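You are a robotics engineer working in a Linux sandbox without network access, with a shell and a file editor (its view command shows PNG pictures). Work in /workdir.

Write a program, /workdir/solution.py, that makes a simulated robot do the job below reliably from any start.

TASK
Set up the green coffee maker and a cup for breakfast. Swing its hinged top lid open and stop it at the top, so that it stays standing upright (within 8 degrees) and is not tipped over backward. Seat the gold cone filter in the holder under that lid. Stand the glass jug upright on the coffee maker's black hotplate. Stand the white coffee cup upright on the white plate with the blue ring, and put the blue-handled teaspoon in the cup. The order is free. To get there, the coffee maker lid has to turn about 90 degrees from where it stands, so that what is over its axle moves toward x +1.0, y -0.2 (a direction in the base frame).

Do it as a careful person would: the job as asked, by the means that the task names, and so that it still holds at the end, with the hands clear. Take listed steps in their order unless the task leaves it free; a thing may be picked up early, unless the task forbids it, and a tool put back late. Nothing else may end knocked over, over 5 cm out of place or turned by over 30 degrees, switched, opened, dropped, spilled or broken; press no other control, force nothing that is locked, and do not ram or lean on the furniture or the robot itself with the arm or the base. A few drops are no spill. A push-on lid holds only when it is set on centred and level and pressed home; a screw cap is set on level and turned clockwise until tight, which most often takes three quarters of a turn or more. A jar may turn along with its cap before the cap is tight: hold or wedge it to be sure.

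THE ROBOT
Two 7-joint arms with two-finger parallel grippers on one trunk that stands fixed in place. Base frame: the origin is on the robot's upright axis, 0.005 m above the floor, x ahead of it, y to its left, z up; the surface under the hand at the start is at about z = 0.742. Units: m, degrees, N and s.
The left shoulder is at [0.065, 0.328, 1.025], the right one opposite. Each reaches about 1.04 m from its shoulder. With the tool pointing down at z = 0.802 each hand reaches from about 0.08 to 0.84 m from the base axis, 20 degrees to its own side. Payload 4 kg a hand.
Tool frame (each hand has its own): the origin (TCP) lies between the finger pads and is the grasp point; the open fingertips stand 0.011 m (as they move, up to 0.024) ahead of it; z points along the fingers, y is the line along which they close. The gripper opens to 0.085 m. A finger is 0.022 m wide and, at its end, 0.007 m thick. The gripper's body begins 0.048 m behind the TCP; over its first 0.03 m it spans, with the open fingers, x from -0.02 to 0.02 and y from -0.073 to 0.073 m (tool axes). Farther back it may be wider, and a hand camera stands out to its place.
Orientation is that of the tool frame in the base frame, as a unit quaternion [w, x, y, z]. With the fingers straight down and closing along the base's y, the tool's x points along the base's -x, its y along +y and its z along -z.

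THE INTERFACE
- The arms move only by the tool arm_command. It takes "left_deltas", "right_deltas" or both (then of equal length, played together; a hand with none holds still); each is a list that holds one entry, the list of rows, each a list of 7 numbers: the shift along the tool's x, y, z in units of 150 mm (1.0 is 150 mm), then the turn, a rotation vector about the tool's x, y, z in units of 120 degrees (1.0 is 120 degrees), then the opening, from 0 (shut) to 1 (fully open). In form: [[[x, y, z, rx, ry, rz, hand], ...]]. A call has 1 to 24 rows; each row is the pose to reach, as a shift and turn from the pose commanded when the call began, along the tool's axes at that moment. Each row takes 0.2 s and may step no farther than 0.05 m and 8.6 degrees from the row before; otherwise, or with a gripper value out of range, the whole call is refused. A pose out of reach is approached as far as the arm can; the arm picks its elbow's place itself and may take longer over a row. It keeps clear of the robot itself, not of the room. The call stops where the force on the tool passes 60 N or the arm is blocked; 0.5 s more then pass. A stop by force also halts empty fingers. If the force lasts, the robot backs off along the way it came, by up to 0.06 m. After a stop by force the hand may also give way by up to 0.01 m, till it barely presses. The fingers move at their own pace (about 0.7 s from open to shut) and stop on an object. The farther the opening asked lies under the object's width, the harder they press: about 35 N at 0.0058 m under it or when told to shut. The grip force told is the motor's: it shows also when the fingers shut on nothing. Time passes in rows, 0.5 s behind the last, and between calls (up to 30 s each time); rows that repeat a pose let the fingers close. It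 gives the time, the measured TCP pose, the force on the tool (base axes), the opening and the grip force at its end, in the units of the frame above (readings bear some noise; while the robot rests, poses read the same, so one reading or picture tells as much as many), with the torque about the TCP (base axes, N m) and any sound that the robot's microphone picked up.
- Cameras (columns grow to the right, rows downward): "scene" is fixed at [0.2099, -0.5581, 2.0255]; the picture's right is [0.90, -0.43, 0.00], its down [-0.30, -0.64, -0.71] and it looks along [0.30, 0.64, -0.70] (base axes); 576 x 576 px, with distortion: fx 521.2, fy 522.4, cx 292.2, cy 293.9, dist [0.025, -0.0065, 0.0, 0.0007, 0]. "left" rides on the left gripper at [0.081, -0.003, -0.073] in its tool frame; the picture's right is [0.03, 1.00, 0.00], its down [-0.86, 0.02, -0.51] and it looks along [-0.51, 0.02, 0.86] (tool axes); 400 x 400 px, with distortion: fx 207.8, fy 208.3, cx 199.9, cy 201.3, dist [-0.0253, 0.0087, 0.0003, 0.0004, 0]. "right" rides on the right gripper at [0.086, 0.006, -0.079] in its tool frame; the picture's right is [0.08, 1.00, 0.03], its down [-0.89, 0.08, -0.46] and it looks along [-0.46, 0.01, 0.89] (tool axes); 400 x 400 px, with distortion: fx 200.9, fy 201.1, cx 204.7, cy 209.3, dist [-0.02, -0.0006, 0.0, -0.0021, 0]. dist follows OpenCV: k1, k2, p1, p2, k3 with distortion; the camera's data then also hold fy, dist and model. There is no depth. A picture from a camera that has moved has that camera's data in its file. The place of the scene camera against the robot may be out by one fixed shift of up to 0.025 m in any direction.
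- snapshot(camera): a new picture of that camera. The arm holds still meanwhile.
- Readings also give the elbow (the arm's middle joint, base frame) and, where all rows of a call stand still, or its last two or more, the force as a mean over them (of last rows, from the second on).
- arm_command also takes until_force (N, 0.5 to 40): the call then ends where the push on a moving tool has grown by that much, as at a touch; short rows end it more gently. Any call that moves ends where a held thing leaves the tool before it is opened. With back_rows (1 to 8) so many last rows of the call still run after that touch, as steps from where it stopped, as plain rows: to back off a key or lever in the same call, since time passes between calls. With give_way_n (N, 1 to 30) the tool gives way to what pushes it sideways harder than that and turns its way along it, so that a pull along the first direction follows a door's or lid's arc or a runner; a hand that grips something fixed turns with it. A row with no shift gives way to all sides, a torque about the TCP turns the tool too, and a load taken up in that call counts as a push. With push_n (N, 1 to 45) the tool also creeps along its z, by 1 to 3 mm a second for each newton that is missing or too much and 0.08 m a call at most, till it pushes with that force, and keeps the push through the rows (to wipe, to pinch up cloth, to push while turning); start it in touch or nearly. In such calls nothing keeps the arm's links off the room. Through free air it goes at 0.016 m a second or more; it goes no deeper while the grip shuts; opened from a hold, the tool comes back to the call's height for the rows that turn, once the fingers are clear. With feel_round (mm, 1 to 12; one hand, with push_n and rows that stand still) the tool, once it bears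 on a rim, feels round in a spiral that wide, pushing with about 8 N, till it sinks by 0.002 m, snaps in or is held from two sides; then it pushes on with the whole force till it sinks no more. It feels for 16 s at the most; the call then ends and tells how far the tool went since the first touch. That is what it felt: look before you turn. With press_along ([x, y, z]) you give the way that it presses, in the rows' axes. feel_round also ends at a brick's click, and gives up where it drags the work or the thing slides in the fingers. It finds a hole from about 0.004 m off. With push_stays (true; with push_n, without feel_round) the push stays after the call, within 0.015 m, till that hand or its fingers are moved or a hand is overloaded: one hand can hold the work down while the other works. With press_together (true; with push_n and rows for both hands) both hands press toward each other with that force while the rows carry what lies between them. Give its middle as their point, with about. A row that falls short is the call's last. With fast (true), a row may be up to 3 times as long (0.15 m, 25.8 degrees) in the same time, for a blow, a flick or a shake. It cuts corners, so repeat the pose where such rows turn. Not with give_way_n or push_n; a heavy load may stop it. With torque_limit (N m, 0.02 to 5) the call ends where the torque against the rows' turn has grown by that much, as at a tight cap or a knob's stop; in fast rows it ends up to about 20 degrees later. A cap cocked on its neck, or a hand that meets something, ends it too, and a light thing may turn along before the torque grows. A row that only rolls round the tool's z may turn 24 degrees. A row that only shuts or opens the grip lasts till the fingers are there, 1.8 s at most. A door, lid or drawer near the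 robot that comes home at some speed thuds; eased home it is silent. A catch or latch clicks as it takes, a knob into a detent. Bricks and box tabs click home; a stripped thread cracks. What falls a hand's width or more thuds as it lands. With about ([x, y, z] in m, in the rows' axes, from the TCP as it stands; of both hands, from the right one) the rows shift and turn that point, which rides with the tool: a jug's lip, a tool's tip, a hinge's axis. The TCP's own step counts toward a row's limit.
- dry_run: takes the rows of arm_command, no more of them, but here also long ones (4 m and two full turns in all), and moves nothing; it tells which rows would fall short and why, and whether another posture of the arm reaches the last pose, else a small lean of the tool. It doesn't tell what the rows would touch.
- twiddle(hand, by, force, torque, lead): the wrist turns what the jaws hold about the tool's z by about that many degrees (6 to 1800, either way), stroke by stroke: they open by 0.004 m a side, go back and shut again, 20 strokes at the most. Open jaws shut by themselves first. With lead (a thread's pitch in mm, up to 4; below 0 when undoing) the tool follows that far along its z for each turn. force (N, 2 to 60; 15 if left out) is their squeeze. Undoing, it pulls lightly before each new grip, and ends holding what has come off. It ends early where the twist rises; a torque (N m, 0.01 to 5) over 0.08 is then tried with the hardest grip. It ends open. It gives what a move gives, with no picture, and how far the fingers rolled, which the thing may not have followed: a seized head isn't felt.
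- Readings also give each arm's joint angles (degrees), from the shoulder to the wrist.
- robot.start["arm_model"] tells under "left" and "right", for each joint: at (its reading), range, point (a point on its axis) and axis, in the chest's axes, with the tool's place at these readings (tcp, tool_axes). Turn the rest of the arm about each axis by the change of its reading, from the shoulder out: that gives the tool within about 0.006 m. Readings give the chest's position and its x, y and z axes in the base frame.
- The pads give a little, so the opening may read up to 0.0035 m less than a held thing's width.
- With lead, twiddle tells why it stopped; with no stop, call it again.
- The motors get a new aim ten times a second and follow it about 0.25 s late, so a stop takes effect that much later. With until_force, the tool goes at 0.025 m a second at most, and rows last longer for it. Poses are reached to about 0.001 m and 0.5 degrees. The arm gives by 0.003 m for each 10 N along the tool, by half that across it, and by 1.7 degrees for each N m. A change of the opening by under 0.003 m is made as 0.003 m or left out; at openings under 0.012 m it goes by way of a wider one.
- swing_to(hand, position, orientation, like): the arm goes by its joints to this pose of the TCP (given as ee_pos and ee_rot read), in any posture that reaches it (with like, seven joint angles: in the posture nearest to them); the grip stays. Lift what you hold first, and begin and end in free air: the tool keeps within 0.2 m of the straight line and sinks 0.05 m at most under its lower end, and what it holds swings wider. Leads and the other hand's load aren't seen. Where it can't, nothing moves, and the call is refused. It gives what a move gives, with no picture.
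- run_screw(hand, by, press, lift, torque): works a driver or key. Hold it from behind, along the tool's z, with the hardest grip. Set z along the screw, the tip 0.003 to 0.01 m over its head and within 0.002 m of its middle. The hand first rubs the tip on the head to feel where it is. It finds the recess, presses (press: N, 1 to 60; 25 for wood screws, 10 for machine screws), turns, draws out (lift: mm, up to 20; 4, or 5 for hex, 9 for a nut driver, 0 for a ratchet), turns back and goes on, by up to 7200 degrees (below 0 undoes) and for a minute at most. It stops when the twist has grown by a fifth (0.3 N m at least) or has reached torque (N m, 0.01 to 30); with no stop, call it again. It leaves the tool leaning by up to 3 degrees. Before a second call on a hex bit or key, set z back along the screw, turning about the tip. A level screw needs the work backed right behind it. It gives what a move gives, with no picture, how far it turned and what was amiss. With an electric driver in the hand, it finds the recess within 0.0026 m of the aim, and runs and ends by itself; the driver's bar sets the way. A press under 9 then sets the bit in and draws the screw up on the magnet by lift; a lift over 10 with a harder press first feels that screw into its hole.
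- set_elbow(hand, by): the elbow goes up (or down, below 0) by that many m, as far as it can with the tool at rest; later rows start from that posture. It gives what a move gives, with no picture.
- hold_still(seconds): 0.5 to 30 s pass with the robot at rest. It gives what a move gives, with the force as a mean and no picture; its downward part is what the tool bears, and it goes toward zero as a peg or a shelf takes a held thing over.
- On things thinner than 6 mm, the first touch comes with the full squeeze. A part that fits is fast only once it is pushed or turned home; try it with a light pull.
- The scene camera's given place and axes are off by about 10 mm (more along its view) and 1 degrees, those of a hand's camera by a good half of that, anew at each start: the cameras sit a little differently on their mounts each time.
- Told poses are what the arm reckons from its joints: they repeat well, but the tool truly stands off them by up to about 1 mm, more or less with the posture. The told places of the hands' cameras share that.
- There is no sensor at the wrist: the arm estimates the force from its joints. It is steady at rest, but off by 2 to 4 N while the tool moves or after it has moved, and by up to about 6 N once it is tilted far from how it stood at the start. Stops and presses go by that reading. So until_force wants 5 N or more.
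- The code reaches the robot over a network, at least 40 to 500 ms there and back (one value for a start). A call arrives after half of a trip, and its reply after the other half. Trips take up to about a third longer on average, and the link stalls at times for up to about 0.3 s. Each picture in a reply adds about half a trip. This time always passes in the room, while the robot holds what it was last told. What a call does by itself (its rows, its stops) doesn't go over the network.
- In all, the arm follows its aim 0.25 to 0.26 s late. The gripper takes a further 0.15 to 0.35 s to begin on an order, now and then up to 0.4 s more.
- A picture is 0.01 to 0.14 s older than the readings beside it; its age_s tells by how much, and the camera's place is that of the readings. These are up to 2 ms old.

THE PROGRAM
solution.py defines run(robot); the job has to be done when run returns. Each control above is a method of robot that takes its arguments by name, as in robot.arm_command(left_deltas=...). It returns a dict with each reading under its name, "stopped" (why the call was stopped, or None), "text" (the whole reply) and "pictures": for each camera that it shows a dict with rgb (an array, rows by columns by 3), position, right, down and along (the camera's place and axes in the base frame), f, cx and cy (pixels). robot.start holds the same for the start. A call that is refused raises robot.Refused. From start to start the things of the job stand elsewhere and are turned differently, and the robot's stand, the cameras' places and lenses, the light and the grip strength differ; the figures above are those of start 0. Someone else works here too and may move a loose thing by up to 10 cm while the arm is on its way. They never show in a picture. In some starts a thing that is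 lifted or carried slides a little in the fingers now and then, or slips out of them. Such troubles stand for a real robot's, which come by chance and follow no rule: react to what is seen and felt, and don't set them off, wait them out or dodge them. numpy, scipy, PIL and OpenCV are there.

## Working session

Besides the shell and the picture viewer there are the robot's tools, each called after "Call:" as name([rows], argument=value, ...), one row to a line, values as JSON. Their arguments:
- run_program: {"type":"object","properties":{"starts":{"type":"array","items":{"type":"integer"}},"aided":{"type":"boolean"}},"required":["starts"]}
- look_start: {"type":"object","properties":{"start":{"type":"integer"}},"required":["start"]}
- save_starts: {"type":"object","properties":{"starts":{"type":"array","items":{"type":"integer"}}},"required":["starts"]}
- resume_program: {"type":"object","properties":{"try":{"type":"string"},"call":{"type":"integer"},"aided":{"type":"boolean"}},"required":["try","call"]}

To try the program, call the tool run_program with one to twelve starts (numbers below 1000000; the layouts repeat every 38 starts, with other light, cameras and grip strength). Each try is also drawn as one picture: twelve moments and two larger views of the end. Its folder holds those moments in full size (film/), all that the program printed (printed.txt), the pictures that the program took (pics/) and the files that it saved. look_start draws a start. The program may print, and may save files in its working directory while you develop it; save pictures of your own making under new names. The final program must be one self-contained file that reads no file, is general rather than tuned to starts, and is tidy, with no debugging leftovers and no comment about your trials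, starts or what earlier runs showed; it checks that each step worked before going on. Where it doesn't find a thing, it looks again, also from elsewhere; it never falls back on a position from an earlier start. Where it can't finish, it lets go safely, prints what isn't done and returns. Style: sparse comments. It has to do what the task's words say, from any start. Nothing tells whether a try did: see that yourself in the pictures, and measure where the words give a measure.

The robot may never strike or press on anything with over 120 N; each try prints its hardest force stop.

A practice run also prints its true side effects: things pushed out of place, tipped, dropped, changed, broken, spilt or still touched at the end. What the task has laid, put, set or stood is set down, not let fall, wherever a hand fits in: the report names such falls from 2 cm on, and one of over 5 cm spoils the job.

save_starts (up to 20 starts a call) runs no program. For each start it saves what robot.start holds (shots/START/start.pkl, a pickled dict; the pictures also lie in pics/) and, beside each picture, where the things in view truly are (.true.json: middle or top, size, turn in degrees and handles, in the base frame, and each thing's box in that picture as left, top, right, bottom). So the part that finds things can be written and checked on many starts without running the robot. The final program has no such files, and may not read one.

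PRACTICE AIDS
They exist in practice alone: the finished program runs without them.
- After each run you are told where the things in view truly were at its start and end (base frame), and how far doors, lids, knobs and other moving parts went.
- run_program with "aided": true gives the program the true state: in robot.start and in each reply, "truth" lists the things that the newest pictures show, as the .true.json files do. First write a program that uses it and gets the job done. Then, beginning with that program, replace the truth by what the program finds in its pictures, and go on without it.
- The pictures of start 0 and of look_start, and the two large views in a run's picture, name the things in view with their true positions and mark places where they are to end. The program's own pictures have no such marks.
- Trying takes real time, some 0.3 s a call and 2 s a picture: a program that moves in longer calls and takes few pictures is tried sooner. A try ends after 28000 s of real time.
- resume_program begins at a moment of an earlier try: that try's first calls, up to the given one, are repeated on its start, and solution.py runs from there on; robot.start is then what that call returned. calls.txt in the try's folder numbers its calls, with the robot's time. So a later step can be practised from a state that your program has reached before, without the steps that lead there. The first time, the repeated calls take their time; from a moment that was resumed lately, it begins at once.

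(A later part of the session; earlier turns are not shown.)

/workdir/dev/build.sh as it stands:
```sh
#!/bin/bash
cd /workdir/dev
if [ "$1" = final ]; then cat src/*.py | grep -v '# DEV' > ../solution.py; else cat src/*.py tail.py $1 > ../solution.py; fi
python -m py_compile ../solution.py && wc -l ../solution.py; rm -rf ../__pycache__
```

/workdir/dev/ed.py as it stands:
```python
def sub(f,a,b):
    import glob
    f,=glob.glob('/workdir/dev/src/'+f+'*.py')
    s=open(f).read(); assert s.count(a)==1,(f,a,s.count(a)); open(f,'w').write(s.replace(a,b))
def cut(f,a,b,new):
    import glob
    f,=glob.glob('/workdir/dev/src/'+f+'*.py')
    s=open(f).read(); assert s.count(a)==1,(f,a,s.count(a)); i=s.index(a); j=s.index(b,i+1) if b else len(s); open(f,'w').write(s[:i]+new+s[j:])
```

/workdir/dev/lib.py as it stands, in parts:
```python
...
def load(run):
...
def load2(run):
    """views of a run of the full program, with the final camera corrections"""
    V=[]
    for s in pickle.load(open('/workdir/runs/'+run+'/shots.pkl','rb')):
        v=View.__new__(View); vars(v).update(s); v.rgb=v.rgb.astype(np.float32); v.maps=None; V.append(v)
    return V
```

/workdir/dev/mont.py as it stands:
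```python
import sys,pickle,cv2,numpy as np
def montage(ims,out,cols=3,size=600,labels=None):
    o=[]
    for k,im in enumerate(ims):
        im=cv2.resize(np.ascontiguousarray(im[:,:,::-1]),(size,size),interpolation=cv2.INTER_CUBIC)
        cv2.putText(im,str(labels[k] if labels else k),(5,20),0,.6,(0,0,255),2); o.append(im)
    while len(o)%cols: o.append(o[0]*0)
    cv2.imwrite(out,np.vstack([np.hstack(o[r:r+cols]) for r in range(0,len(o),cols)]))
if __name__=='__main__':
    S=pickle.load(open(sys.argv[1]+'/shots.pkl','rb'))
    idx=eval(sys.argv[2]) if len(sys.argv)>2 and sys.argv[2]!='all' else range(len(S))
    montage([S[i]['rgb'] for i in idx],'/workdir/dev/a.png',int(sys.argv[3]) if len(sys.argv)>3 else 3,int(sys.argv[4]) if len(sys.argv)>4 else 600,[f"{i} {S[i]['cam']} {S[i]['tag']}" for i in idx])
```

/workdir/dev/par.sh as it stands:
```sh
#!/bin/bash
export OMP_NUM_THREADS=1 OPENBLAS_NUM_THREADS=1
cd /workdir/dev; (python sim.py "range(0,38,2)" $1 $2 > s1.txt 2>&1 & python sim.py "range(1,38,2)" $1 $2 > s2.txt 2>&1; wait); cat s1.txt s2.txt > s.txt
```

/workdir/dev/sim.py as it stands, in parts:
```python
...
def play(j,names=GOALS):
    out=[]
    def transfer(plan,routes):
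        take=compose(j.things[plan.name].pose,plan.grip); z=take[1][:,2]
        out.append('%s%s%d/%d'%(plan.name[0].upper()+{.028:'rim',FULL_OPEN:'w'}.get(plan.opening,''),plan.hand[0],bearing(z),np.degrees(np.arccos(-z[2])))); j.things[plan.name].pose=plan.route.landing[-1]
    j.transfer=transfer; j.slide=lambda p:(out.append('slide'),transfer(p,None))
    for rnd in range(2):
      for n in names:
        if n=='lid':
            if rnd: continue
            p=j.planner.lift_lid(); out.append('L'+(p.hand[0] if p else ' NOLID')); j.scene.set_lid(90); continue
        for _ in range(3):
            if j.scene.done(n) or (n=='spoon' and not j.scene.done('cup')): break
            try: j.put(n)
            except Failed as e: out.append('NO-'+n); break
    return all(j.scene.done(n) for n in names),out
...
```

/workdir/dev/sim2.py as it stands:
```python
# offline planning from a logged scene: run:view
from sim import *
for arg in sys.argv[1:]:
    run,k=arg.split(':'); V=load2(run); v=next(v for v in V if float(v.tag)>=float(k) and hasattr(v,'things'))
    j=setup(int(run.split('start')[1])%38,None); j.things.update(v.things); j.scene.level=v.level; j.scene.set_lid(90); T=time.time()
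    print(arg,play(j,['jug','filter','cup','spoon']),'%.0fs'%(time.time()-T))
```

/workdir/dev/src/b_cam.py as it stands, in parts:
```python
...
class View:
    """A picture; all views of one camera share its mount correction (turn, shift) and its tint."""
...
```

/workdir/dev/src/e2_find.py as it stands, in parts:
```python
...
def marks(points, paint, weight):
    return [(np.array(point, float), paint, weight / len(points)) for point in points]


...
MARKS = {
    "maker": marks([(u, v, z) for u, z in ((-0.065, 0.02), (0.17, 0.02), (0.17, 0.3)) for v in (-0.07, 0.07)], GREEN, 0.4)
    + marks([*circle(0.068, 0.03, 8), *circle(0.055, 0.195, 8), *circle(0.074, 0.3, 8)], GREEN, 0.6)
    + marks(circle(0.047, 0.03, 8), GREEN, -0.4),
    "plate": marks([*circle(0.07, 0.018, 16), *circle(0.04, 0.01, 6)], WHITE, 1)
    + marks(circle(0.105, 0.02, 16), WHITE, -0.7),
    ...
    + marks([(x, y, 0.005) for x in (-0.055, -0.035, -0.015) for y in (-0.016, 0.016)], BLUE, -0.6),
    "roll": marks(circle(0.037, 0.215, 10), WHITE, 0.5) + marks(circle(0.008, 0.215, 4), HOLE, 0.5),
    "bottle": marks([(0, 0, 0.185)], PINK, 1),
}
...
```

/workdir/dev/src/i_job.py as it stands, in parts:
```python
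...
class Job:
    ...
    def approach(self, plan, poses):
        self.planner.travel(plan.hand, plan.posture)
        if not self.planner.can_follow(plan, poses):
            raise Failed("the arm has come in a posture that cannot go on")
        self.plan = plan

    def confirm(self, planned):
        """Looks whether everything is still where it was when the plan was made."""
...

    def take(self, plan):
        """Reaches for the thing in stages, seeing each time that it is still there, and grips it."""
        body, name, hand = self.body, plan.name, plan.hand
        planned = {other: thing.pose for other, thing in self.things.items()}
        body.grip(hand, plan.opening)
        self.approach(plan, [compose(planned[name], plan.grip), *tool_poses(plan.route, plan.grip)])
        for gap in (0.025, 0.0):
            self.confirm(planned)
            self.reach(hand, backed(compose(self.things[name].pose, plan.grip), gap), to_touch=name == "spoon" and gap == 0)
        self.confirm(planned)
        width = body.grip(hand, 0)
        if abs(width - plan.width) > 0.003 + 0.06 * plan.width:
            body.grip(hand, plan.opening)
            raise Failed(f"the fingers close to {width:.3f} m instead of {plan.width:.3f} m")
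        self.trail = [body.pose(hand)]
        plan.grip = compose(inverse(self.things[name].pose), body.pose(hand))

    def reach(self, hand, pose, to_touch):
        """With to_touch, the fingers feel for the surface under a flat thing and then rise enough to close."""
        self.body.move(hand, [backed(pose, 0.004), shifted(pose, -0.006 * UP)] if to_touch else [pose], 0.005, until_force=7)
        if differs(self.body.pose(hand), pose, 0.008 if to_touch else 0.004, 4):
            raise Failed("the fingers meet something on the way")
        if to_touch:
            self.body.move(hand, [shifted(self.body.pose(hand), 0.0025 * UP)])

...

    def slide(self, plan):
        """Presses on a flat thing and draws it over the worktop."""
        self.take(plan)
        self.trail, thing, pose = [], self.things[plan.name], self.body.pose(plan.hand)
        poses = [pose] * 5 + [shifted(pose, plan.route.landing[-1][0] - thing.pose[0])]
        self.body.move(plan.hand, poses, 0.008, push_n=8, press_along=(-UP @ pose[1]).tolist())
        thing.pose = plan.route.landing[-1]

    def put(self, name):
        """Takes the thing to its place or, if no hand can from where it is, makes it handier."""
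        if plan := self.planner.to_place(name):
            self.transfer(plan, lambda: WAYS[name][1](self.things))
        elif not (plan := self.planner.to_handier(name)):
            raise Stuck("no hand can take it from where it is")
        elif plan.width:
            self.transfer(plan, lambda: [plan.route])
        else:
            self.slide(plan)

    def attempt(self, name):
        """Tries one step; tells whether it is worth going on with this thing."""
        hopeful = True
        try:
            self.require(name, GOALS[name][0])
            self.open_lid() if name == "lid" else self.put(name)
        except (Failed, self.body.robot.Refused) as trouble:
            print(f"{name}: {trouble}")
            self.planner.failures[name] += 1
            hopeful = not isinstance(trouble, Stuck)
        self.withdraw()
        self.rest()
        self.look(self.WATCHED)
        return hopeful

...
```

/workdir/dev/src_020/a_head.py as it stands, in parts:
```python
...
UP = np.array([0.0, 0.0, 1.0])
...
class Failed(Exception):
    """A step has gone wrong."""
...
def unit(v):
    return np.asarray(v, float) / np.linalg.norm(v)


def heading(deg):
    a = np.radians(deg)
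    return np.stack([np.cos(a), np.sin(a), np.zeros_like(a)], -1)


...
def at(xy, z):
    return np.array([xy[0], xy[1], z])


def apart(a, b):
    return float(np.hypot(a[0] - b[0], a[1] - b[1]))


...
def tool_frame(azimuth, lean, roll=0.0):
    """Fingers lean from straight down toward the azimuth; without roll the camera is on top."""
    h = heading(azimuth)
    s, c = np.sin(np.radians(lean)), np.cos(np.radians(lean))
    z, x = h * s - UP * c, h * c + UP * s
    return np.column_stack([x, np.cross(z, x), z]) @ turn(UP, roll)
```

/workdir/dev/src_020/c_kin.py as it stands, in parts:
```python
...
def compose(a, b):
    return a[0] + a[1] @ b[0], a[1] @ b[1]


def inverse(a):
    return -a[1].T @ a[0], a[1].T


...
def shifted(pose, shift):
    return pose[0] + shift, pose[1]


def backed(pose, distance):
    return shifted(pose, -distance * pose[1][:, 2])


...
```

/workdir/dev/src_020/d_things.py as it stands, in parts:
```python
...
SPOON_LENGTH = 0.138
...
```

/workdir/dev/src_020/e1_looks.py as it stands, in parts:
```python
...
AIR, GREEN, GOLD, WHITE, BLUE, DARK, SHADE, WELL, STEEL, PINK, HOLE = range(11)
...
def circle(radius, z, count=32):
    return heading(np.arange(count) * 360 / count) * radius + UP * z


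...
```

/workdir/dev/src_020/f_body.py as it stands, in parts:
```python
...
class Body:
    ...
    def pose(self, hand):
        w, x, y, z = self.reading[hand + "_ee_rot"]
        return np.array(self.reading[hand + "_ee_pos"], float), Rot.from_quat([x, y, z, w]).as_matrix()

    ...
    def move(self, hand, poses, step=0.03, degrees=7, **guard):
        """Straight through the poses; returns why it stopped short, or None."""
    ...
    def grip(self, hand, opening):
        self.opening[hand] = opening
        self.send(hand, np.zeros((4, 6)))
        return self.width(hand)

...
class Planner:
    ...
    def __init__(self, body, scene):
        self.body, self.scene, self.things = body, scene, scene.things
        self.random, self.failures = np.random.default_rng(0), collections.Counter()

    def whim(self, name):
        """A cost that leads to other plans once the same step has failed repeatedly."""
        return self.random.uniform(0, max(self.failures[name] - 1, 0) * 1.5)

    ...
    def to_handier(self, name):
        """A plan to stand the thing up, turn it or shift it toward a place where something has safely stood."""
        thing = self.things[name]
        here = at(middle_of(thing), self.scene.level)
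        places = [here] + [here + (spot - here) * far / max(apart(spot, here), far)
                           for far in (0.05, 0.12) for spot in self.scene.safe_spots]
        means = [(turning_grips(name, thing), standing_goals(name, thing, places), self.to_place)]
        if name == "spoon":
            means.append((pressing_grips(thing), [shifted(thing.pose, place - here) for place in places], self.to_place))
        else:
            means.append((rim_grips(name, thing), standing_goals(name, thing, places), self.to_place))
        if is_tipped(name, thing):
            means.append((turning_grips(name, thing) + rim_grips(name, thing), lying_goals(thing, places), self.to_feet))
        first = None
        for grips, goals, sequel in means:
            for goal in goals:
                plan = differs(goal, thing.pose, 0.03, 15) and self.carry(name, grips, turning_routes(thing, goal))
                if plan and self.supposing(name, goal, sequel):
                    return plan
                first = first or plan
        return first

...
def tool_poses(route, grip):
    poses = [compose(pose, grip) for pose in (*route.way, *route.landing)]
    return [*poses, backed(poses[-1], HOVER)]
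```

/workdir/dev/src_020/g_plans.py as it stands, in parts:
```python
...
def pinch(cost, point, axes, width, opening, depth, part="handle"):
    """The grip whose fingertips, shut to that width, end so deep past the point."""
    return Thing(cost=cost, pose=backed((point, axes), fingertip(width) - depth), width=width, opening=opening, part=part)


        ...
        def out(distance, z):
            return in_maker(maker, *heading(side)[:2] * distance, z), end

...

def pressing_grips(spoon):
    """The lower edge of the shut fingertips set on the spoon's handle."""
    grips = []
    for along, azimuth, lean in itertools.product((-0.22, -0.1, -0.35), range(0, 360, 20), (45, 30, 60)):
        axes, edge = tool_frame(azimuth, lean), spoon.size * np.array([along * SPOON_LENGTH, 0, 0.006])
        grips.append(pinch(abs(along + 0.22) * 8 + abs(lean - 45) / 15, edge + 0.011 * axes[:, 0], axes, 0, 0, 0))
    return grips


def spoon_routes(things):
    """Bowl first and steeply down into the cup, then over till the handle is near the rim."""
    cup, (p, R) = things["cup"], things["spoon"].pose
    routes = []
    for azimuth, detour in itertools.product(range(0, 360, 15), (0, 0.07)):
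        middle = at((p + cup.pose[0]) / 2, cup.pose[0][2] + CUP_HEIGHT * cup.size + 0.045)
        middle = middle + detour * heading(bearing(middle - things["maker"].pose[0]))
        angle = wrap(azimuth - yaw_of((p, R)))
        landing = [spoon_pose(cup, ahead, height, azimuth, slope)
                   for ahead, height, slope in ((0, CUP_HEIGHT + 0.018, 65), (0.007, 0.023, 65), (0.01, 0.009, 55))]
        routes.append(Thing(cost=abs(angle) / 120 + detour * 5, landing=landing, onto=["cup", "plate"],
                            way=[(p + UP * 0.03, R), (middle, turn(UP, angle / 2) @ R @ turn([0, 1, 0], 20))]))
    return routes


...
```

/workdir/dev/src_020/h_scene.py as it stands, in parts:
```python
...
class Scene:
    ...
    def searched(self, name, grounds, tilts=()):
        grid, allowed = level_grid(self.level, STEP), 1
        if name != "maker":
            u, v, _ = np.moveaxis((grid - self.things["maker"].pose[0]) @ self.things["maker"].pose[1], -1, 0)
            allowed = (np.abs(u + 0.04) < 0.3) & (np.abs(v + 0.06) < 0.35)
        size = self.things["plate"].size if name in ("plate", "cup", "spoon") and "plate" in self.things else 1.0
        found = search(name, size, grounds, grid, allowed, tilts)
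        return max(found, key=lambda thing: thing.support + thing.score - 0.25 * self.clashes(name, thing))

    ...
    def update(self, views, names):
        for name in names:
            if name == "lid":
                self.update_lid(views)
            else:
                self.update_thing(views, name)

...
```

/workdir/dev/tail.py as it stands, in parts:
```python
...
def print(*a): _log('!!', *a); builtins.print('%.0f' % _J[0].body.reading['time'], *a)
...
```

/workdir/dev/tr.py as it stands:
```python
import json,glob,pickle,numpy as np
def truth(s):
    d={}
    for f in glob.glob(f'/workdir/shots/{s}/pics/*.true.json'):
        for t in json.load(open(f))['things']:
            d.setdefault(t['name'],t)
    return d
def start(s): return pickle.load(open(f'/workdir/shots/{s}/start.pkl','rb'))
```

```bash
cd /workdir/dev; export OMP_NUM_THREADS=1 OPENBLAS_NUM_THREADS=1; python - <<'E'
from ed import *
cut('g_','def pressing_grips(spoon):','\n\n\ndef spoon_routes','''def raking_grips(spoon, shift):
    """The fingertips' lower edges on the worktop behind the spoon's side or end, to sweep it along by the shift."""
    along, across, _ = shift @ spoon.pose[1]
    if abs(across) > 0.5 * abs(along):
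        behind, distance, opening = -90 * np.sign(across), 0.018, 0.04
    else:
        behind, distance, opening = 180 * (along > 0), 0.018 + SPOON_LENGTH * spoon.size / 2, 0.0
    grips = []
    for side, skew, lean in itertools.product((0, 180), (0, -15, 15), (35, 20, 48)):
        axes, edge = tool_frame(behind + side + skew, lean), heading(behind) * (distance + abs(skew) / 2000) - [0.005, 0, 0]
        grips.append(pinch(abs(skew) / 15 + abs(lean - 35) / 15, edge + 0.011 * axes[:, 0], axes, opening, opening, 0))
    return grips''')
sub('f_',"""            means.append((pressing_grips(thing), [shifted(thing.pose, place - here) for place in places], self.to_place))
""","""            means += [(raking_grips(thing, place - here), [shifted(thing.pose, place - here)], self.to_place)
                      for place in places[:0:-1]]
""")
sub('f_',"self.random, self.failures = np","self.random, self.attempts = np")
sub('f_','''once the same step has failed repeatedly."""
        return self.random.uniform(0, max(self.failures[name] - 1, 0) * 1.5)''','''once the same step has been attempted repeatedly."""
        return self.random.uniform(0, max(self.attempts[name] - 2, 0) * 1.5)''')
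cut('i_','    def take(self, plan):','    def reach(','''    def close_in(self, plan):
        """Reaches for the thing in stages, seeing each time that it is still there."""
        name, hand = plan.name, plan.hand
        planned = {other: thing.pose for other, thing in self.things.items()}
        self.body.grip(hand, plan.opening)
        self.approach(plan, [compose(planned[name], plan.grip), *tool_poses(plan.route, plan.grip)])
        for gap in (0.025, 0.0):
            self.confirm(planned)
            self.reach(hand, backed(compose(self.things[name].pose, plan.grip), gap), to_touch=name == "spoon" and gap == 0)
        self.confirm(planned)

    def take(self, plan):
        body, hand = self.body, plan.hand
        self.close_in(plan)
        width = body.grip(hand, 0)
        if abs(width - plan.width) > 0.003 + 0.06 * plan.width:
            body.grip(hand, plan.opening)
            raise Failed(f"the fingers close to {width:.3f} m instead of {plan.width:.3f} m")
        self.trail = [body.pose(hand)]
        plan.grip = compose(inverse(self.things[plan.name].pose), body.pose(hand))

''')
cut('i_','    def slide(self, plan):','    def put(','''    def rake(self, plan):
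        """Sweeps a flat thing over the worktop with the fingertips."""
        self.close_in(plan)
        thing, goal = self.things[plan.name], plan.route.landing[-1]
        shift, start = at(goal[0] - thing.pose[0], 0), shifted(self.body.pose(plan.hand), -0.001 * UP)
        thing.pose = goal
        if self.body.move(plan.hand, [start, shifted(start, shift + 0.008 * unit(shift))], 0.008, until_force=12):
            raise Failed("something is in its way")

''')
sub('i_',"elif plan.width:","elif plan.width < plan.opening:")
sub('i_',"self.slide(plan)","self.rake(plan)")
sub('i_',"""            self.planner.failures[name] += 1
            hopeful = not isinstance(trouble, Stuck)
""","""            hopeful = not isinstance(trouble, Stuck)
        self.planner.attempts[name] += 1
""")
sub('h_',"""            allowed = (np.abs(u + 0.04) < 0.3) & (np.abs(v + 0.06) < 0.35)
""","""            near, far = (-0.34, 0.26) if name in self.LOOSE else (0.1, 0.29)
            allowed = (near < u) & (u < far) & (np.abs(v + 0.06) < 0.35)
""")
E
sed -i "s/j.slide=lambda/j.rake=lambda/" sim.py; python sim2.py 021_start111:357; ./par.sh none,spoon 1; grep -c ok s.txt; grep -E "FAIL|slide|rror" s.txt;  ./par.sh spoon 2; grep -c ok s.txt; grep -E "FAIL|slide|rror" s.txt; cat > t26.py <<'E'
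from lib import *
import sys
for run in sys.argv[1:]:
    A=load2(run); n=[i for i,v in enumerate(A) if 'things' in vars(v) and 'plate' in v.things][0]+1
    s=Scene(); s.level=A[n-1].level; s.update(A[:n],['maker','bottle','roll']); m=s.things['maker']
    print(run,[(np.round((s.things[k].pose[0]-m.pose[0])@m.pose[1],3),round(s.things[k].support,2)) if k in s.things else None for k in('roll','bottle')])
    montage([np.clip(v.rgb,0,255).astype(np.uint8) for v in A[3:n]],'a.png',4,380,[str(v.number) for v in A[3:n]])
E
python t26.py 021_start111
```

```text
021_start111:357 (True, ['slide', 'Sl-4/48', 'Sr0/0']) 1s
76
4 spoon ok Jr63/59 Lr Fl-89/44 Cwr29/25 slide Sr15/35 Sr105/19 2s ([0.12, -0.22], 116)
24 none ok Jl-154/14 Jl-65/59 Lr Fl-7/44 Cwl-32/25 slide Sr30/35 Sr-59/10 2s None
28 none ok Jl177/14 Jl-65/68 Lr Fl0/0 Fl-60/44 Cwl7/25 slide Sl-12/48 Sr0/0 3s None
3 none ok Jl-162/14 Jl-65/68 Lr Fl-86/44 Cwl-29/25 slide Sr20/35 Sr-70/10 1s None
3 spoon ok Jl-162/14 Jl-65/68 Lr Fl-86/44 Cwl-29/25 slide Sl-5/35 Sr0/0 1s ([0.11, -0.19], -92)
11 none ok Jl-170/14 Jl-65/68 Lr Fl9/44 Cwl-50/25 slide Sl-25/48 Sr0/0 1s None
11 spoon ok Jl-170/14 Jl-65/68 Lr Fl9/44 Cwl-50/25 slide Sl-11/48 Sr0/0 1s ([0.1, -0.21], -94)
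35 none ok Jl-23/14 Jl-65/68 Lr Fl-83/44 Cwl24/25 slide Sl-5/35 Sr0/0 2s None
35 spoon ok Jl-23/14 Jl-65/68 Lr Fl-83/44 Cwl24/25 slide Sr27/35 Sr-62/20 2s ([0.05, -0.25], -63)
38
24 spoon ok Jl-154/14 Jl-65/59 Lr Fl-7/44 Cwl-32/25 slide Sr64/48 Sr-25/19 2s ([0.1, -0.13], -20)
3 spoon ok Jl-162/14 Jl-65/68 Lr Fl-86/44 Cwl-29/25 slide Sl0/48 Sr0/0 1s ([0.11, -0.18], -88)
021_start111 [(array([0.121, 0.256, 0.   ]), 0.52), (array([ 0.164, -0.26 ,  0.   ]), 0.92)]
```

View /workdir/dev/a.png

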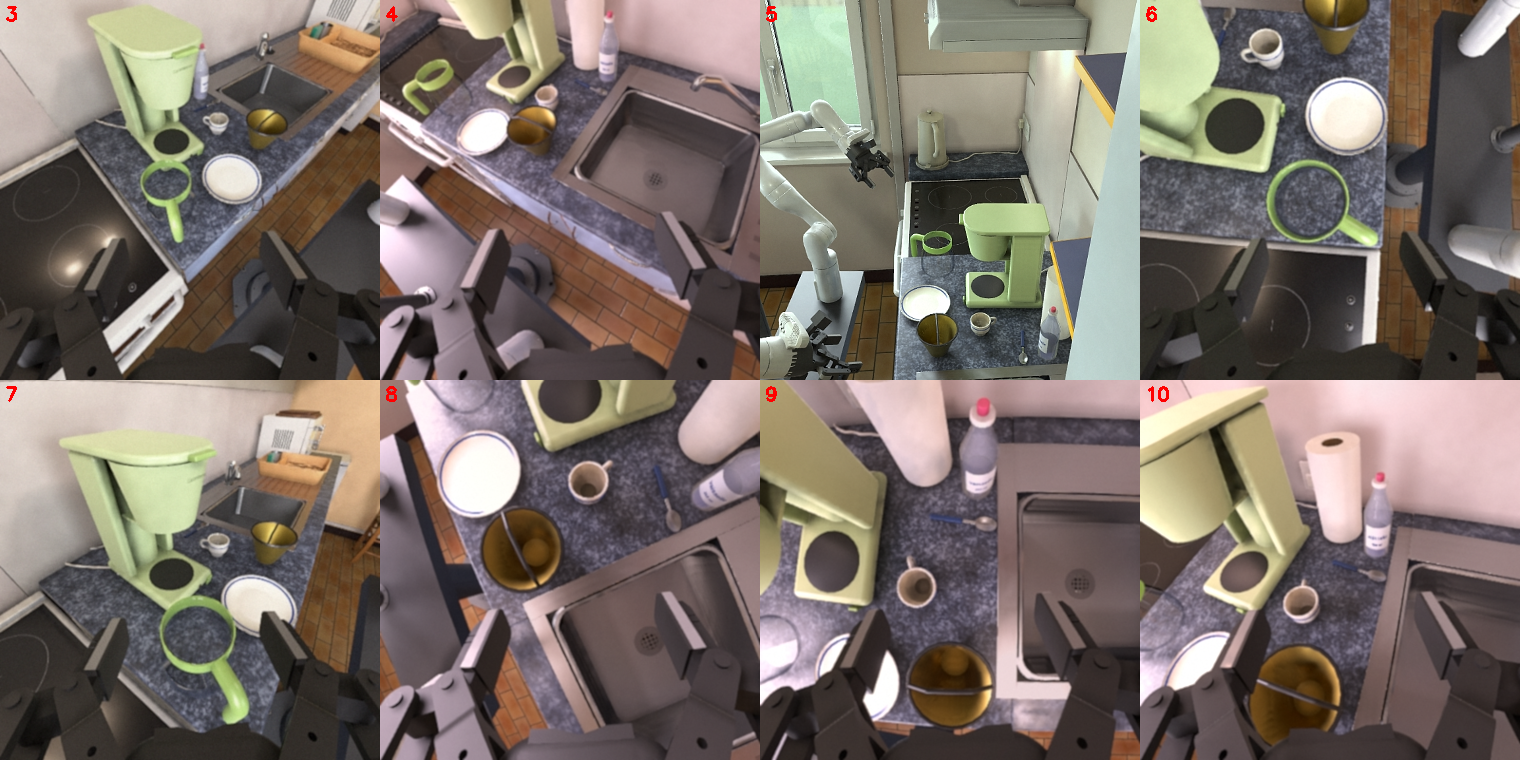

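```bash
cd /workdir/dev; export OMP_NUM_THREADS=1 OPENBLAS_NUM_THREADS=1; python - <<'E'
from ed import *
sub('h_',"""            near, far = (-0.34, 0.26) if name in self.LOOSE else (0.1, 0.29)
            allowed = (near < u) & (u < far) & (np.abs(v + 0.06) < 0.35)
""","""            front, back, left = (-0.34, 0.26, 0.29) if name in self.LOOSE else (0.1, 0.29, -0.1)
            allowed = (front < u) & (u < back) & (-0.41 < v) & (v < left)
""")
E
cat > t26.py <<'E'
from lib import *
import sys
old=MARKS['roll']
new=marks(circle(0.037,0.215,10),WHITE,0.3)+marks(circle(0.008,0.215,4),HOLE,0.4)+marks([*circle(0.046,0.006,12),*circle(.046,.06,6)],STEEL,0.6)+marks(circle(0.064,0,12),STEEL,-0.5)
for run in sys.argv[1:]:
    run=os.path.basename(run)
    S=pickle.load(open('/workdir/runs/'+run+'/shots.pkl','rb')); n=[i for i,v in enumerate(S) if 'things' in v and 'plate' in v['things']][0]+1
    T=S[-1]['truth']['kitchen roll']['centre']; A=[]
    for x in S[:n]:
        v=View.__new__(View); vars(v).update(x); v.rgb=v.rgb.astype(np.float32); v.maps=None; A.append(v)
    del S; out=[]
    for mk in (old,new):
        MARKS['roll']=mk
        s=Scene(); s.level=A[n-1].level; s.things.update({k:A[-1].things[k] for k in('maker','lid','bottle')}); s.update(A,['roll']); r=s.last['roll']
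        out.append('%3.0f %.2f'%(1e3*apart(r.pose[0],T),r.support))
    print(run[9:],*out,sep=' | ',end=' ;; ',flush=True)
E
(python t26.py ../runs/01[89]* > o1.txt 2>&1 & python t26.py ../runs/02[01]* > o2.txt 2>&1; wait); cat o1.txt o2.txt
```

```text
76 |   1 0.88 |   1 0.86 ;; 77 |   8 0.85 |   2 0.84 ;; 78 |   0 0.88 |   0 0.94 ;; 79 |  11 0.79 |   4 0.83 ;; 80 |  24 0.78 |  19 0.77 ;; 81 |   5 0.88 |   5 0.97 ;; 82 |   6 0.83 |   3 0.85 ;; 83 |  14 0.83 |  10 0.76 ;; 84 |  21 0.74 |  11 0.79 ;; 85 |  12 0.77 |   7 0.76 ;; 86 |   8 0.87 |   6 0.89 ;; 87 |  10 0.83 |  10 0.84 ;; 85 |  12 0.77 |   7 0.77 ;; 88 |   8 0.84 |   3 0.90 ;; 89 |   8 0.89 |   6 0.90 ;; 90 |   7 0.88 |   3 0.92 ;; 91 |   4 0.82 |   4 0.93 ;; 92 |   8 0.90 |   8 0.98 ;; 93 |   6 0.60 |   4 0.70 ;; 94 |  13 0.78 |   9 0.79 ;; 95 |  12 0.71 |   8 0.85 ;; 96 |   4 0.75 |   4 0.86 ;; 97 |  11 0.88 |  11 0.92 ;; 98 |   9 0.68 |   4 0.81 ;; 100 |   9 0.85 |   9 0.83 ;; 101 |   1 0.88 |   1 0.90 ;; 102 |  15 0.83 |  11 0.90 ;; 103 |   5 0.77 |   5 0.76 ;; 104 |   1 0.84 |   1 0.79 ;; 105 |   2 0.87 |   2 0.98 ;; 106 |  12 0.72 |   8 0.83 ;; 107 |   7 0.79 |   2 0.89 ;; 108 |  12 0.54 |   8 0.73 ;; 99 |  14 0.83 |   9 0.79 ;; 102 |  15 0.82 |  11 0.89 ;; 108 |   8 0.87 |   8 1.03 ;; 109 |  14 0.81 |  11 0.89 ;; 110 |  14 0.80 |   9 0.87 ;; 111 | 121 0.45 |   4 0.48 ;; 112 |   4 0.83 |   4 0.91 ;; 113 |   9 0.82 |   6 0.87 ;; 114 |   1 0.85 |   6 0.90 ;; 115 |   8 0.75 |   3 0.78 ;; 116 |   5 0.77 |   0 0.85 ;; 
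```

```bash
cd /workdir/dev; python - <<'E'
from ed import *
sub('e2_',"""    "roll": marks(circle(0.037, 0.215, 10), WHITE, 0.5) + marks(circle(0.008, 0.215, 4), HOLE, 0.5),
""","""    "roll": marks(circle(0.037, 0.215, 10), WHITE, 0.3) + marks(circle(0.008, 0.215, 4), HOLE, 0.4)
    + marks([*circle(0.046, 0.006, 12), *circle(0.046, 0.06, 6)], STEEL, 0.6) + marks(circle(0.064, 0, 12), STEEL, -0.5),
""")
E
./build.sh
```

```text
1763 ../solution.py
```

Call:
run_program(starts=[111,117,125,138,142], aided=true)

```text
start 111: the program ran to its end; ended at 450 s after 260 calls; force stops 0; side effects: none; picture: runs/022_start111/film.png
truly, at the start (base frame, m): coffee maker lid middle [0.712, 0.168, 1.223], turned to -0.0 degrees (shut 0.0, open 100.0); coffee filter middle [0.504, -0.075, 0.964], turned -83.0 degrees; coffee jug middle [0.464, 0.298, 0.979], turned 157.0 degrees; coffee maker hotplate top [0.663, 0.167, 0.94], turned -90.0 degrees; coffee cup middle [0.645, 0.001, 0.936], turned 24.0 degrees; side plate middle [0.452, 0.104, 0.92], turned -76.0 degrees; teaspoon middle [0.761, -0.067, 0.913], turned -95.0 degrees; coffee cup1 top [0.633, -0.004, 0.913], turned 24.0 degrees; hob plus key middle [0.388, 0.468, 0.882], slid to -0.0 (shut 0.0, open 0.002); hob minus key middle [0.384, 0.518, 0.882], slid to -0.0 (shut 0.0, open 0.002); coffee maker switch middle [0.583, 0.115, 0.925], turned to -10.0 degrees (shut -10.0, open 10.0); small front ring key middle [0.378, 0.607, 0.882], slid to -0.0 (shut 0.0, open 0.002); oven temperature dial middle [0.318, 0.499, 0.778], turned to 0.0 degrees (shut 0.0, open 300.0); large back ring key middle [0.373, 0.669, 0.882], slid to -0.0 (shut 0.0, open 0.002); coffee maker middle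 [0.712, 0.168, 1.062], turned -90.0 degrees
truly, at the end (base frame, m): coffee maker lid middle [0.846, 0.168, 1.354], turned to 90.4 degrees (shut 0.0, open 100.0); coffee filter middle [0.665, 0.167, 1.156], turned -30.0 degrees; filter holder top [0.659, 0.167, 1.102], turned -90.0 degrees; coffee jug middle [0.646, 0.183, 1.009], turned 137.0 degrees; coffee maker hotplate top [0.663, 0.167, 0.94], turned -90.0 degrees; coffee cup middle [0.464, 0.109, 0.943], turned 25.0 degrees; side plate middle [0.452, 0.104, 0.92], turned -76.0 degrees; teaspoon middle [0.453, 0.132, 0.972], turned -94.0 degrees; coffee cup1 top [0.452, 0.103, 0.921], turned 25.0 degrees; hob plus key middle [0.388, 0.468, 0.882], slid to -0.0 (shut 0.0, open 0.002); hob minus key middle [0.384, 0.518, 0.882], slid to -0.0 (shut 0.0, open 0.002); small front ring key middle [0.378, 0.607, 0.882], slid to -0.0 (shut 0.0, open 0.002)
truly, parts that move: coffee maker lid turns from 0 (shut) to 100 (open) degrees: -0 at the start, -0 to 90.4 on the way, 90.4 at the end; hob plus key slides from 0 (shut) to 2 (open) mm: -0 at the start, -0 to -0 on the way, -0 at the end; hob minus key slides from 0 (shut) to 2 (open) mm: -0 at the start, -0 to -0 on the way, -0 at the end; coffee maker switch turns from -10 (shut) to 10 (open) degrees: -10 at the start, -10 to -10 on the way, -10 at the end; small front ring key slides from 0 (shut) to 2 (open) mm: -0 at the start, -0 to -0 on the way, -0 at the end; oven temperature dial turns from 0 (shut) to 300 (open) degrees: 0 at the start, 0 to 0 on the way, 0 at the end; large back ring key slides from 0 (shut) to 2 (open) mm: -0 at the start, -0 to -0 on the way, -0 at the end; tap spout turns from -20 (shut) to 75 (open) degrees: 0 at the start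, 0 to 0 on the way, 0 at the end
187 ROWS right False [ 17.  42. -50.  57. -30. -34.  67.] [ 18.  17. -19.  73. -29.   1.  66.]
222 filter: it has slipped out of the fingers
237 filter: the filter has been moved
449 All done.

start 117: the program ran to its end; ended at 356 s after 225 calls; force stops 0; side effects: none; picture: runs/022_start117/film.png
truly, at the start (base frame, m): coffee maker lid middle [0.71, 0.128, 1.211], turned to -0.0 degrees (shut 0.0, open 100.0); coffee filter middle [0.454, -0.135, 0.952], turned -86.0 degrees; coffee jug middle [0.426, 0.259, 0.968], turned 18.0 degrees; coffee maker hotplate top [0.661, 0.13, 0.928], turned -93.0 degrees; coffee cup middle [0.673, -0.113, 0.927], turned -75.0 degrees; side plate middle [0.452, 0.071, 0.909], turned -97.0 degrees; teaspoon middle [0.773, -0.112, 0.902], turned -70.0 degrees; coffee cup1 top [0.669, -0.099, 0.902], turned -75.0 degrees; hob plus key middle [0.405, 0.448, 0.87], slid to -0.0 (shut 0.0, open 0.002); hob minus key middle [0.404, 0.498, 0.87], slid to -0.0 (shut 0.0, open 0.002); small front ring key middle [0.403, 0.587, 0.87], slid to -0.0 (shut 0.0, open 0.002); coffee maker switch middle [0.578, 0.083, 0.914], turned to -10.0 degrees (shut -10.0, open 10.0); oven temperature dial middle [0.337, 0.483, 0.766], turned to 0.0 degrees (shut 0.0, open 300.0); large back ring key middle [0.402, 0.649, 0.87], slid to -0.0 (shut 0.0, open 0.002); coffee maker middle [0.709, 0.127, 1.051], turned -93.0 degrees
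truly, at the end (base frame, m): coffee maker lid middle [0.842, 0.12, 1.342], turned to 89.8 degrees (shut 0.0, open 100.0); coffee filter middle [0.66, 0.13, 1.144], turned -45.0 degrees; coffee jug middle [0.645, 0.148, 0.998], turned 132.0 degrees; coffee maker hotplate top [0.661, 0.13, 0.928], turned -93.0 degrees; coffee cup middle [0.455, 0.058, 0.936], turned -75.0 degrees; side plate middle [0.452, 0.071, 0.909], turned -97.0 degrees; teaspoon middle [0.425, 0.087, 0.966], turned -26.0 degrees; coffee cup1 top [0.451, 0.072, 0.911], turned -75.0 degrees; hob plus key middle [0.405, 0.448, 0.87], slid to -0.0 (shut 0.0, open 0.002); hob minus key middle [0.404, 0.498, 0.87], slid to -0.0 (shut 0.0, open 0.002)
truly, parts that move: coffee maker lid turns from 0 (shut) to 100 (open) degrees: -0 at the start, -0 to 89.8 on the way, 89.8 at the end; hob plus key slides from 0 (shut) to 2 (open) mm: -0 at the start, -0 to -0 on the way, -0 at the end; hob minus key slides from 0 (shut) to 2 (open) mm: -0 at the start, -0 to -0 on the way, -0 at the end; small front ring key slides from 0 (shut) to 2 (open) mm: -0 at the start, -0 to -0 on the way, -0 at the end; coffee maker switch turns from -10 (shut) to 10 (open) degrees: -10 at the start, -10 to -10 on the way, -10 at the end; oven temperature dial turns from 0 (shut) to 300 (open) degrees: 0 at the start, 0 to 0 on the way, 0 at the end; large back ring key slides from 0 (shut) to 2 (open) mm: -0 at the start, -0 to -0 on the way, -0 at the end; tap spout turns from -20 (shut) to 75 (open) degrees: 0 at the start, 0 to 0 on the way, 0 at the end
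176 ROWS right False [ 25.  39. -46.  52. -57. -48.  92.] [ 23.  14. -17.  70. -47.  -8.  83.]
178 ROWS right False [  6.  18. -44.  70. -58. -15. 104.] [ 22. -10.  13.  88. -36.  32.  74.]
356 All done.

start 125: the program ran to its end; ended at 382 s after 216 calls; force stops 0; side effects: none; picture: runs/022_start125/film.png
truly, at the start (base frame, m): coffee maker lid middle [0.678, 0.021, 1.214], turned to -0.0 degrees (shut 0.0, open 100.0); coffee filter middle [0.396, -0.201, 0.955], turned 9.0 degrees; coffee jug middle [0.442, 0.163, 0.971], turned 10.0 degrees; coffee maker hotplate top [0.629, 0.027, 0.931], turned -98.0 degrees; coffee cup middle [0.595, -0.231, 0.929], turned -80.0 degrees; side plate middle [0.428, -0.031, 0.912], turned -110.0 degrees; teaspoon middle [0.703, -0.163, 0.905], turned -130.0 degrees; coffee cup1 top [0.592, -0.217, 0.905], turned -80.0 degrees; hob plus key middle [0.398, 0.363, 0.873], slid to -0.0 (shut 0.0, open 0.002); hob minus key middle [0.401, 0.413, 0.873], slid to -0.0 (shut 0.0, open 0.002); small front ring key middle [0.407, 0.502, 0.873], slid to -0.0 (shut 0.0, open 0.002); large back ring key middle [0.411, 0.564, 0.873], slid to -0.0 (shut 0.0, open 0.002); oven temperature dial middle [0.333, 0.404, 0.769], turned to 0.0 degrees (shut 0.0, open 300.0); small back ring key middle [0.415, 0.626, 0.873], slid to -0.0 (shut 0.0, open 0.002); washing-up liquid cap middle [0.767, -0.247, 1.083], turned -106.0 degrees; coffee maker switch middle [0.543, -0.013, 0.917], turned to -10.0 degrees (shut -10.0, open 10.0)
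truly, at the end (base frame, m): coffee maker lid middle [0.809, 0.003, 1.345], turned to 89.7 degrees (shut 0.0, open 100.0); coffee filter middle [0.63, 0.027, 1.147], turned -14.0 degrees; coffee jug middle [0.619, 0.05, 1.001], turned 113.0 degrees; coffee maker hotplate top [0.629, 0.027, 0.931], turned -98.0 degrees; coffee cup middle [0.431, -0.044, 0.937], turned -80.0 degrees; side plate middle [0.428, -0.031, 0.912], turned -110.0 degrees; teaspoon middle [0.437, -0.003, 0.966], turned -98.0 degrees; coffee cup1 top [0.428, -0.03, 0.914], turned -80.0 degrees; hob plus key middle [0.398, 0.363, 0.873], slid to -0.0 (shut 0.0, open 0.002); hob minus key middle [0.401, 0.413, 0.873], slid to -0.0 (shut 0.0, open 0.002); small front ring key middle [0.407, 0.502, 0.873], slid to -0.0 (shut 0.0, open 0.002); large back ring key middle [0.411, 0.564, 0.873], slid to -0.0 (shut 0.0, open 0.002)
truly, parts that move: coffee maker lid turns from 0 (shut) to 100 (open) degrees: -0 at the start, -0 to 89.7 on the way, 89.7 at the end; hob plus key slides from 0 (shut) to 2 (open) mm: -0 at the start, -0 to -0 on the way, -0 at the end; hob minus key slides from 0 (shut) to 2 (open) mm: -0 at the start, -0 to -0 on the way, -0 at the end; small front ring key slides from 0 (shut) to 2 (open) mm: -0 at the start, -0 to -0 on the way, -0 at the end; large back ring key slides from 0 (shut) to 2 (open) mm: -0 at the start, -0 to -0 on the way, -0 at the end; oven temperature dial turns from 0 (shut) to 300 (open) degrees: 0 at the start, 0 to 0 on the way, 0 at the end; small back ring key slides from 0 (shut) to 2 (open) mm: -0 at the start, -0 to -0 on the way, -0 at the end; coffee maker switch turns from -10 (shut) to 10 (open) degrees: -10 at the start, -10 to -10 on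 the way, -10 at the end
187 ROWS right False [ 36.  20.  -5.  74. -66. -34.  70.] [ 31.   2.  11.  85. -52.   1.  68.]
381 All done.

start 138: the program ran to its end; ended at 390 s after 248 calls; force stops 0; side effects: none; picture: runs/022_start138/film.png
truly, at the start (base frame, m): coffee maker lid middle [0.693, 0.053, 1.21], turned to -0.0 degrees (shut 0.0, open 100.0); coffee filter middle [0.402, -0.192, 0.951], turned 173.0 degrees; coffee jug middle [0.415, 0.189, 0.966], turned 26.0 degrees; coffee maker hotplate top [0.644, 0.057, 0.927], turned -96.0 degrees; coffee cup middle [0.615, -0.104, 0.926], turned -47.0 degrees; side plate middle [0.441, -0.006, 0.908], turned -90.0 degrees; teaspoon middle [0.712, -0.121, 0.901], turned -59.0 degrees; coffee cup1 top [0.605, -0.094, 0.901], turned -47.0 degrees; hob plus key middle [0.4, 0.384, 0.869], slid to -0.0 (shut 0.0, open 0.002); hob minus key middle [0.402, 0.434, 0.869], slid to -0.0 (shut 0.0, open 0.002); small front ring key middle [0.404, 0.523, 0.869], slid to -0.0 (shut 0.0, open 0.002); large back ring key middle [0.405, 0.585, 0.869], slid to -0.0 (shut 0.0, open 0.002); oven temperature dial middle [0.334, 0.422, 0.765], turned to 0.0 degrees (shut 0.0, open 300.0); small back ring key middle [0.407, 0.647, 0.869], slid to -0.0 (shut 0.0, open 0.002); coffee maker switch middle [0.559, 0.013, 0.912], turned to -10.0 degrees (shut -10.0, open 10.0)
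truly, at the end (base frame, m): coffee maker lid middle [0.825, 0.04, 1.341], turned to 89.9 degrees (shut 0.0, open 100.0); coffee filter middle [0.643, 0.058, 1.143], turned 180.0 degrees; coffee jug middle [0.633, 0.081, 0.997], turned 114.0 degrees; coffee maker hotplate top [0.644, 0.057, 0.927], turned -96.0 degrees; coffee cup middle [0.451, -0.017, 0.935], turned -52.0 degrees; side plate middle [0.441, -0.006, 0.908], turned -90.0 degrees; teaspoon middle [0.428, 0.021, 0.966], turned -67.0 degrees; coffee cup1 top [0.443, -0.006, 0.91], turned -52.0 degrees; hob plus key middle [0.4, 0.384, 0.869], slid to -0.0 (shut 0.0, open 0.002); hob minus key middle [0.402, 0.434, 0.869], slid to -0.0 (shut 0.0, open 0.002); small front ring key middle [0.404, 0.523, 0.869], slid to -0.0 (shut 0.0, open 0.002)
truly, parts that move: coffee maker lid turns from 0 (shut) to 100 (open) degrees: -0 at the start, -0 to 89.9 on the way, 89.9 at the end; hob plus key slides from 0 (shut) to 2 (open) mm: -0 at the start, -0 to -0 on the way, -0 at the end; hob minus key slides from 0 (shut) to 2 (open) mm: -0 at the start, -0 to -0 on the way, -0 at the end; small front ring key slides from 0 (shut) to 2 (open) mm: -0 at the start, -0 to -0 on the way, -0 at the end; large back ring key slides from 0 (shut) to 2 (open) mm: -0 at the start, -0 to -0 on the way, -0 at the end; oven temperature dial turns from 0 (shut) to 300 (open) degrees: 0 at the start, 0 to 0 on the way, 0 at the end; small back ring key slides from 0 (shut) to 2 (open) mm: -0 at the start, -0 to -0 on the way, -0 at the end; coffee maker switch turns from -10 (shut) to 10 (open) degrees: -10 at the start, -10 to -10 on the way, -10 at the end
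138 ROWS right False [ 49. -50.  37. 106.   4.  66.  30.] [ 46. -30.  15. 109. -13.  26.  34.]
172 ROWS right False [ 17.  29. -42.  68. -57. -46.  80.] [ 18.   8. -14.  81. -47.  -6.  75.]
230 ROWS left False [   2.   25.  -66.   67. -118.  -79.  119.] [  7.   4. -32.  81. -86. -29.  98.]
233 ROWS left False [-14.   6. -57.  80. -84. -33. 100.] [ 11. -18.   2.  95. -54.  21.  77.]
265 cup: it has slipped out of the fingers
389 All done.

start 142: the program ran to its end; ended at 375 s after 242 calls; force stops 0; side effects: none; picture: runs/022_start142/film.png
truly, at the start (base frame, m): coffee maker lid middle [0.664, 0.071, 1.214], turned to -0.0 degrees (shut 0.0, open 100.0); coffee filter middle [0.405, -0.162, 0.954], turned 15.0 degrees; coffee jug middle [0.437, 0.235, 0.97], turned -3.0 degrees; coffee maker hotplate top [0.616, 0.079, 0.93], turned -100.0 degrees; coffee cup middle [0.555, -0.097, 0.928], turned 7.0 degrees; side plate middle [0.402, 0.027, 0.911], turned -87.0 degrees; teaspoon middle [0.713, -0.15, 0.904], turned -102.0 degrees; coffee cup1 top [0.541, -0.099, 0.904], turned 7.0 degrees; hob plus key middle [0.396, 0.422, 0.873], slid to -0.0 (shut 0.0, open 0.002); hob minus key middle [0.4, 0.472, 0.873], slid to -0.0 (shut 0.0, open 0.002); small front ring key middle [0.409, 0.561, 0.873], slid to -0.0 (shut 0.0, open 0.002); oven temperature dial middle [0.332, 0.465, 0.768], turned to 0.0 degrees (shut 0.0, open 300.0); large back ring key middle [0.415, 0.622, 0.873], slid to -0.0 (shut 0.0, open 0.002); tap spout middle [0.674, -0.538, 0.993], turned to 0.0 degrees (shut -20.0, open 75.0); coffee maker switch middle [0.528, 0.041, 0.916], turned to -10.0 degrees (shut -10.0, open 10.0); coffee maker middle [0.664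, 0.071, 1.053], turned -100.0 degrees
truly, at the end (base frame, m): coffee maker lid middle [0.795, 0.049, 1.344], turned to 89.9 degrees (shut 0.0, open 100.0); coffee filter middle [0.615, 0.082, 1.146], turned -45.0 degrees; coffee jug middle [0.601, 0.099, 1.0], turned 126.0 degrees; coffee maker hotplate top [0.616, 0.079, 0.93], turned -100.0 degrees; coffee cup middle [0.415, 0.027, 0.937], turned 8.0 degrees; side plate middle [0.402, 0.027, 0.911], turned -87.0 degrees; teaspoon middle [0.409, 0.052, 0.966], turned -105.0 degrees; coffee cup1 top [0.401, 0.025, 0.913], turned 8.0 degrees; hob plus key middle [0.396, 0.422, 0.873], slid to -0.0 (shut 0.0, open 0.002); hob minus key middle [0.4, 0.472, 0.873], slid to -0.0 (shut 0.0, open 0.002); small front ring key middle [0.409, 0.561, 0.873], slid to -0.0 (shut 0.0, open 0.002)
truly, parts that move: coffee maker lid turns from 0 (shut) to 100 (open) degrees: -0 at the start, -0 to 89.9 on the way, 89.9 at the end; hob plus key slides from 0 (shut) to 2 (open) mm: -0 at the start, -0 to -0 on the way, -0 at the end; hob minus key slides from 0 (shut) to 2 (open) mm: -0 at the start, -0 to -0 on the way, -0 at the end; small front ring key slides from 0 (shut) to 2 (open) mm: -0 at the start, -0 to -0 on the way, -0 at the end; oven temperature dial turns from 0 (shut) to 300 (open) degrees: 0 at the start, 0 to 0 on the way, 0 at the end; large back ring key slides from 0 (shut) to 2 (open) mm: -0 at the start, -0 to -0 on the way, -0 at the end; tap spout turns from -20 (shut) to 75 (open) degrees: 0 at the start, 0 to 0 on the way, 0 at the end; coffee maker switch turns from -10 (shut) to 10 (open) degrees: -10 at the start, -10 to -10 on the way, -10 at the end
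173 ROWS right False [ 21.  30. -47.  66. -58. -57.  86.] [ 21.   9. -17.  79. -47. -14.  79.]
374 All done.
```

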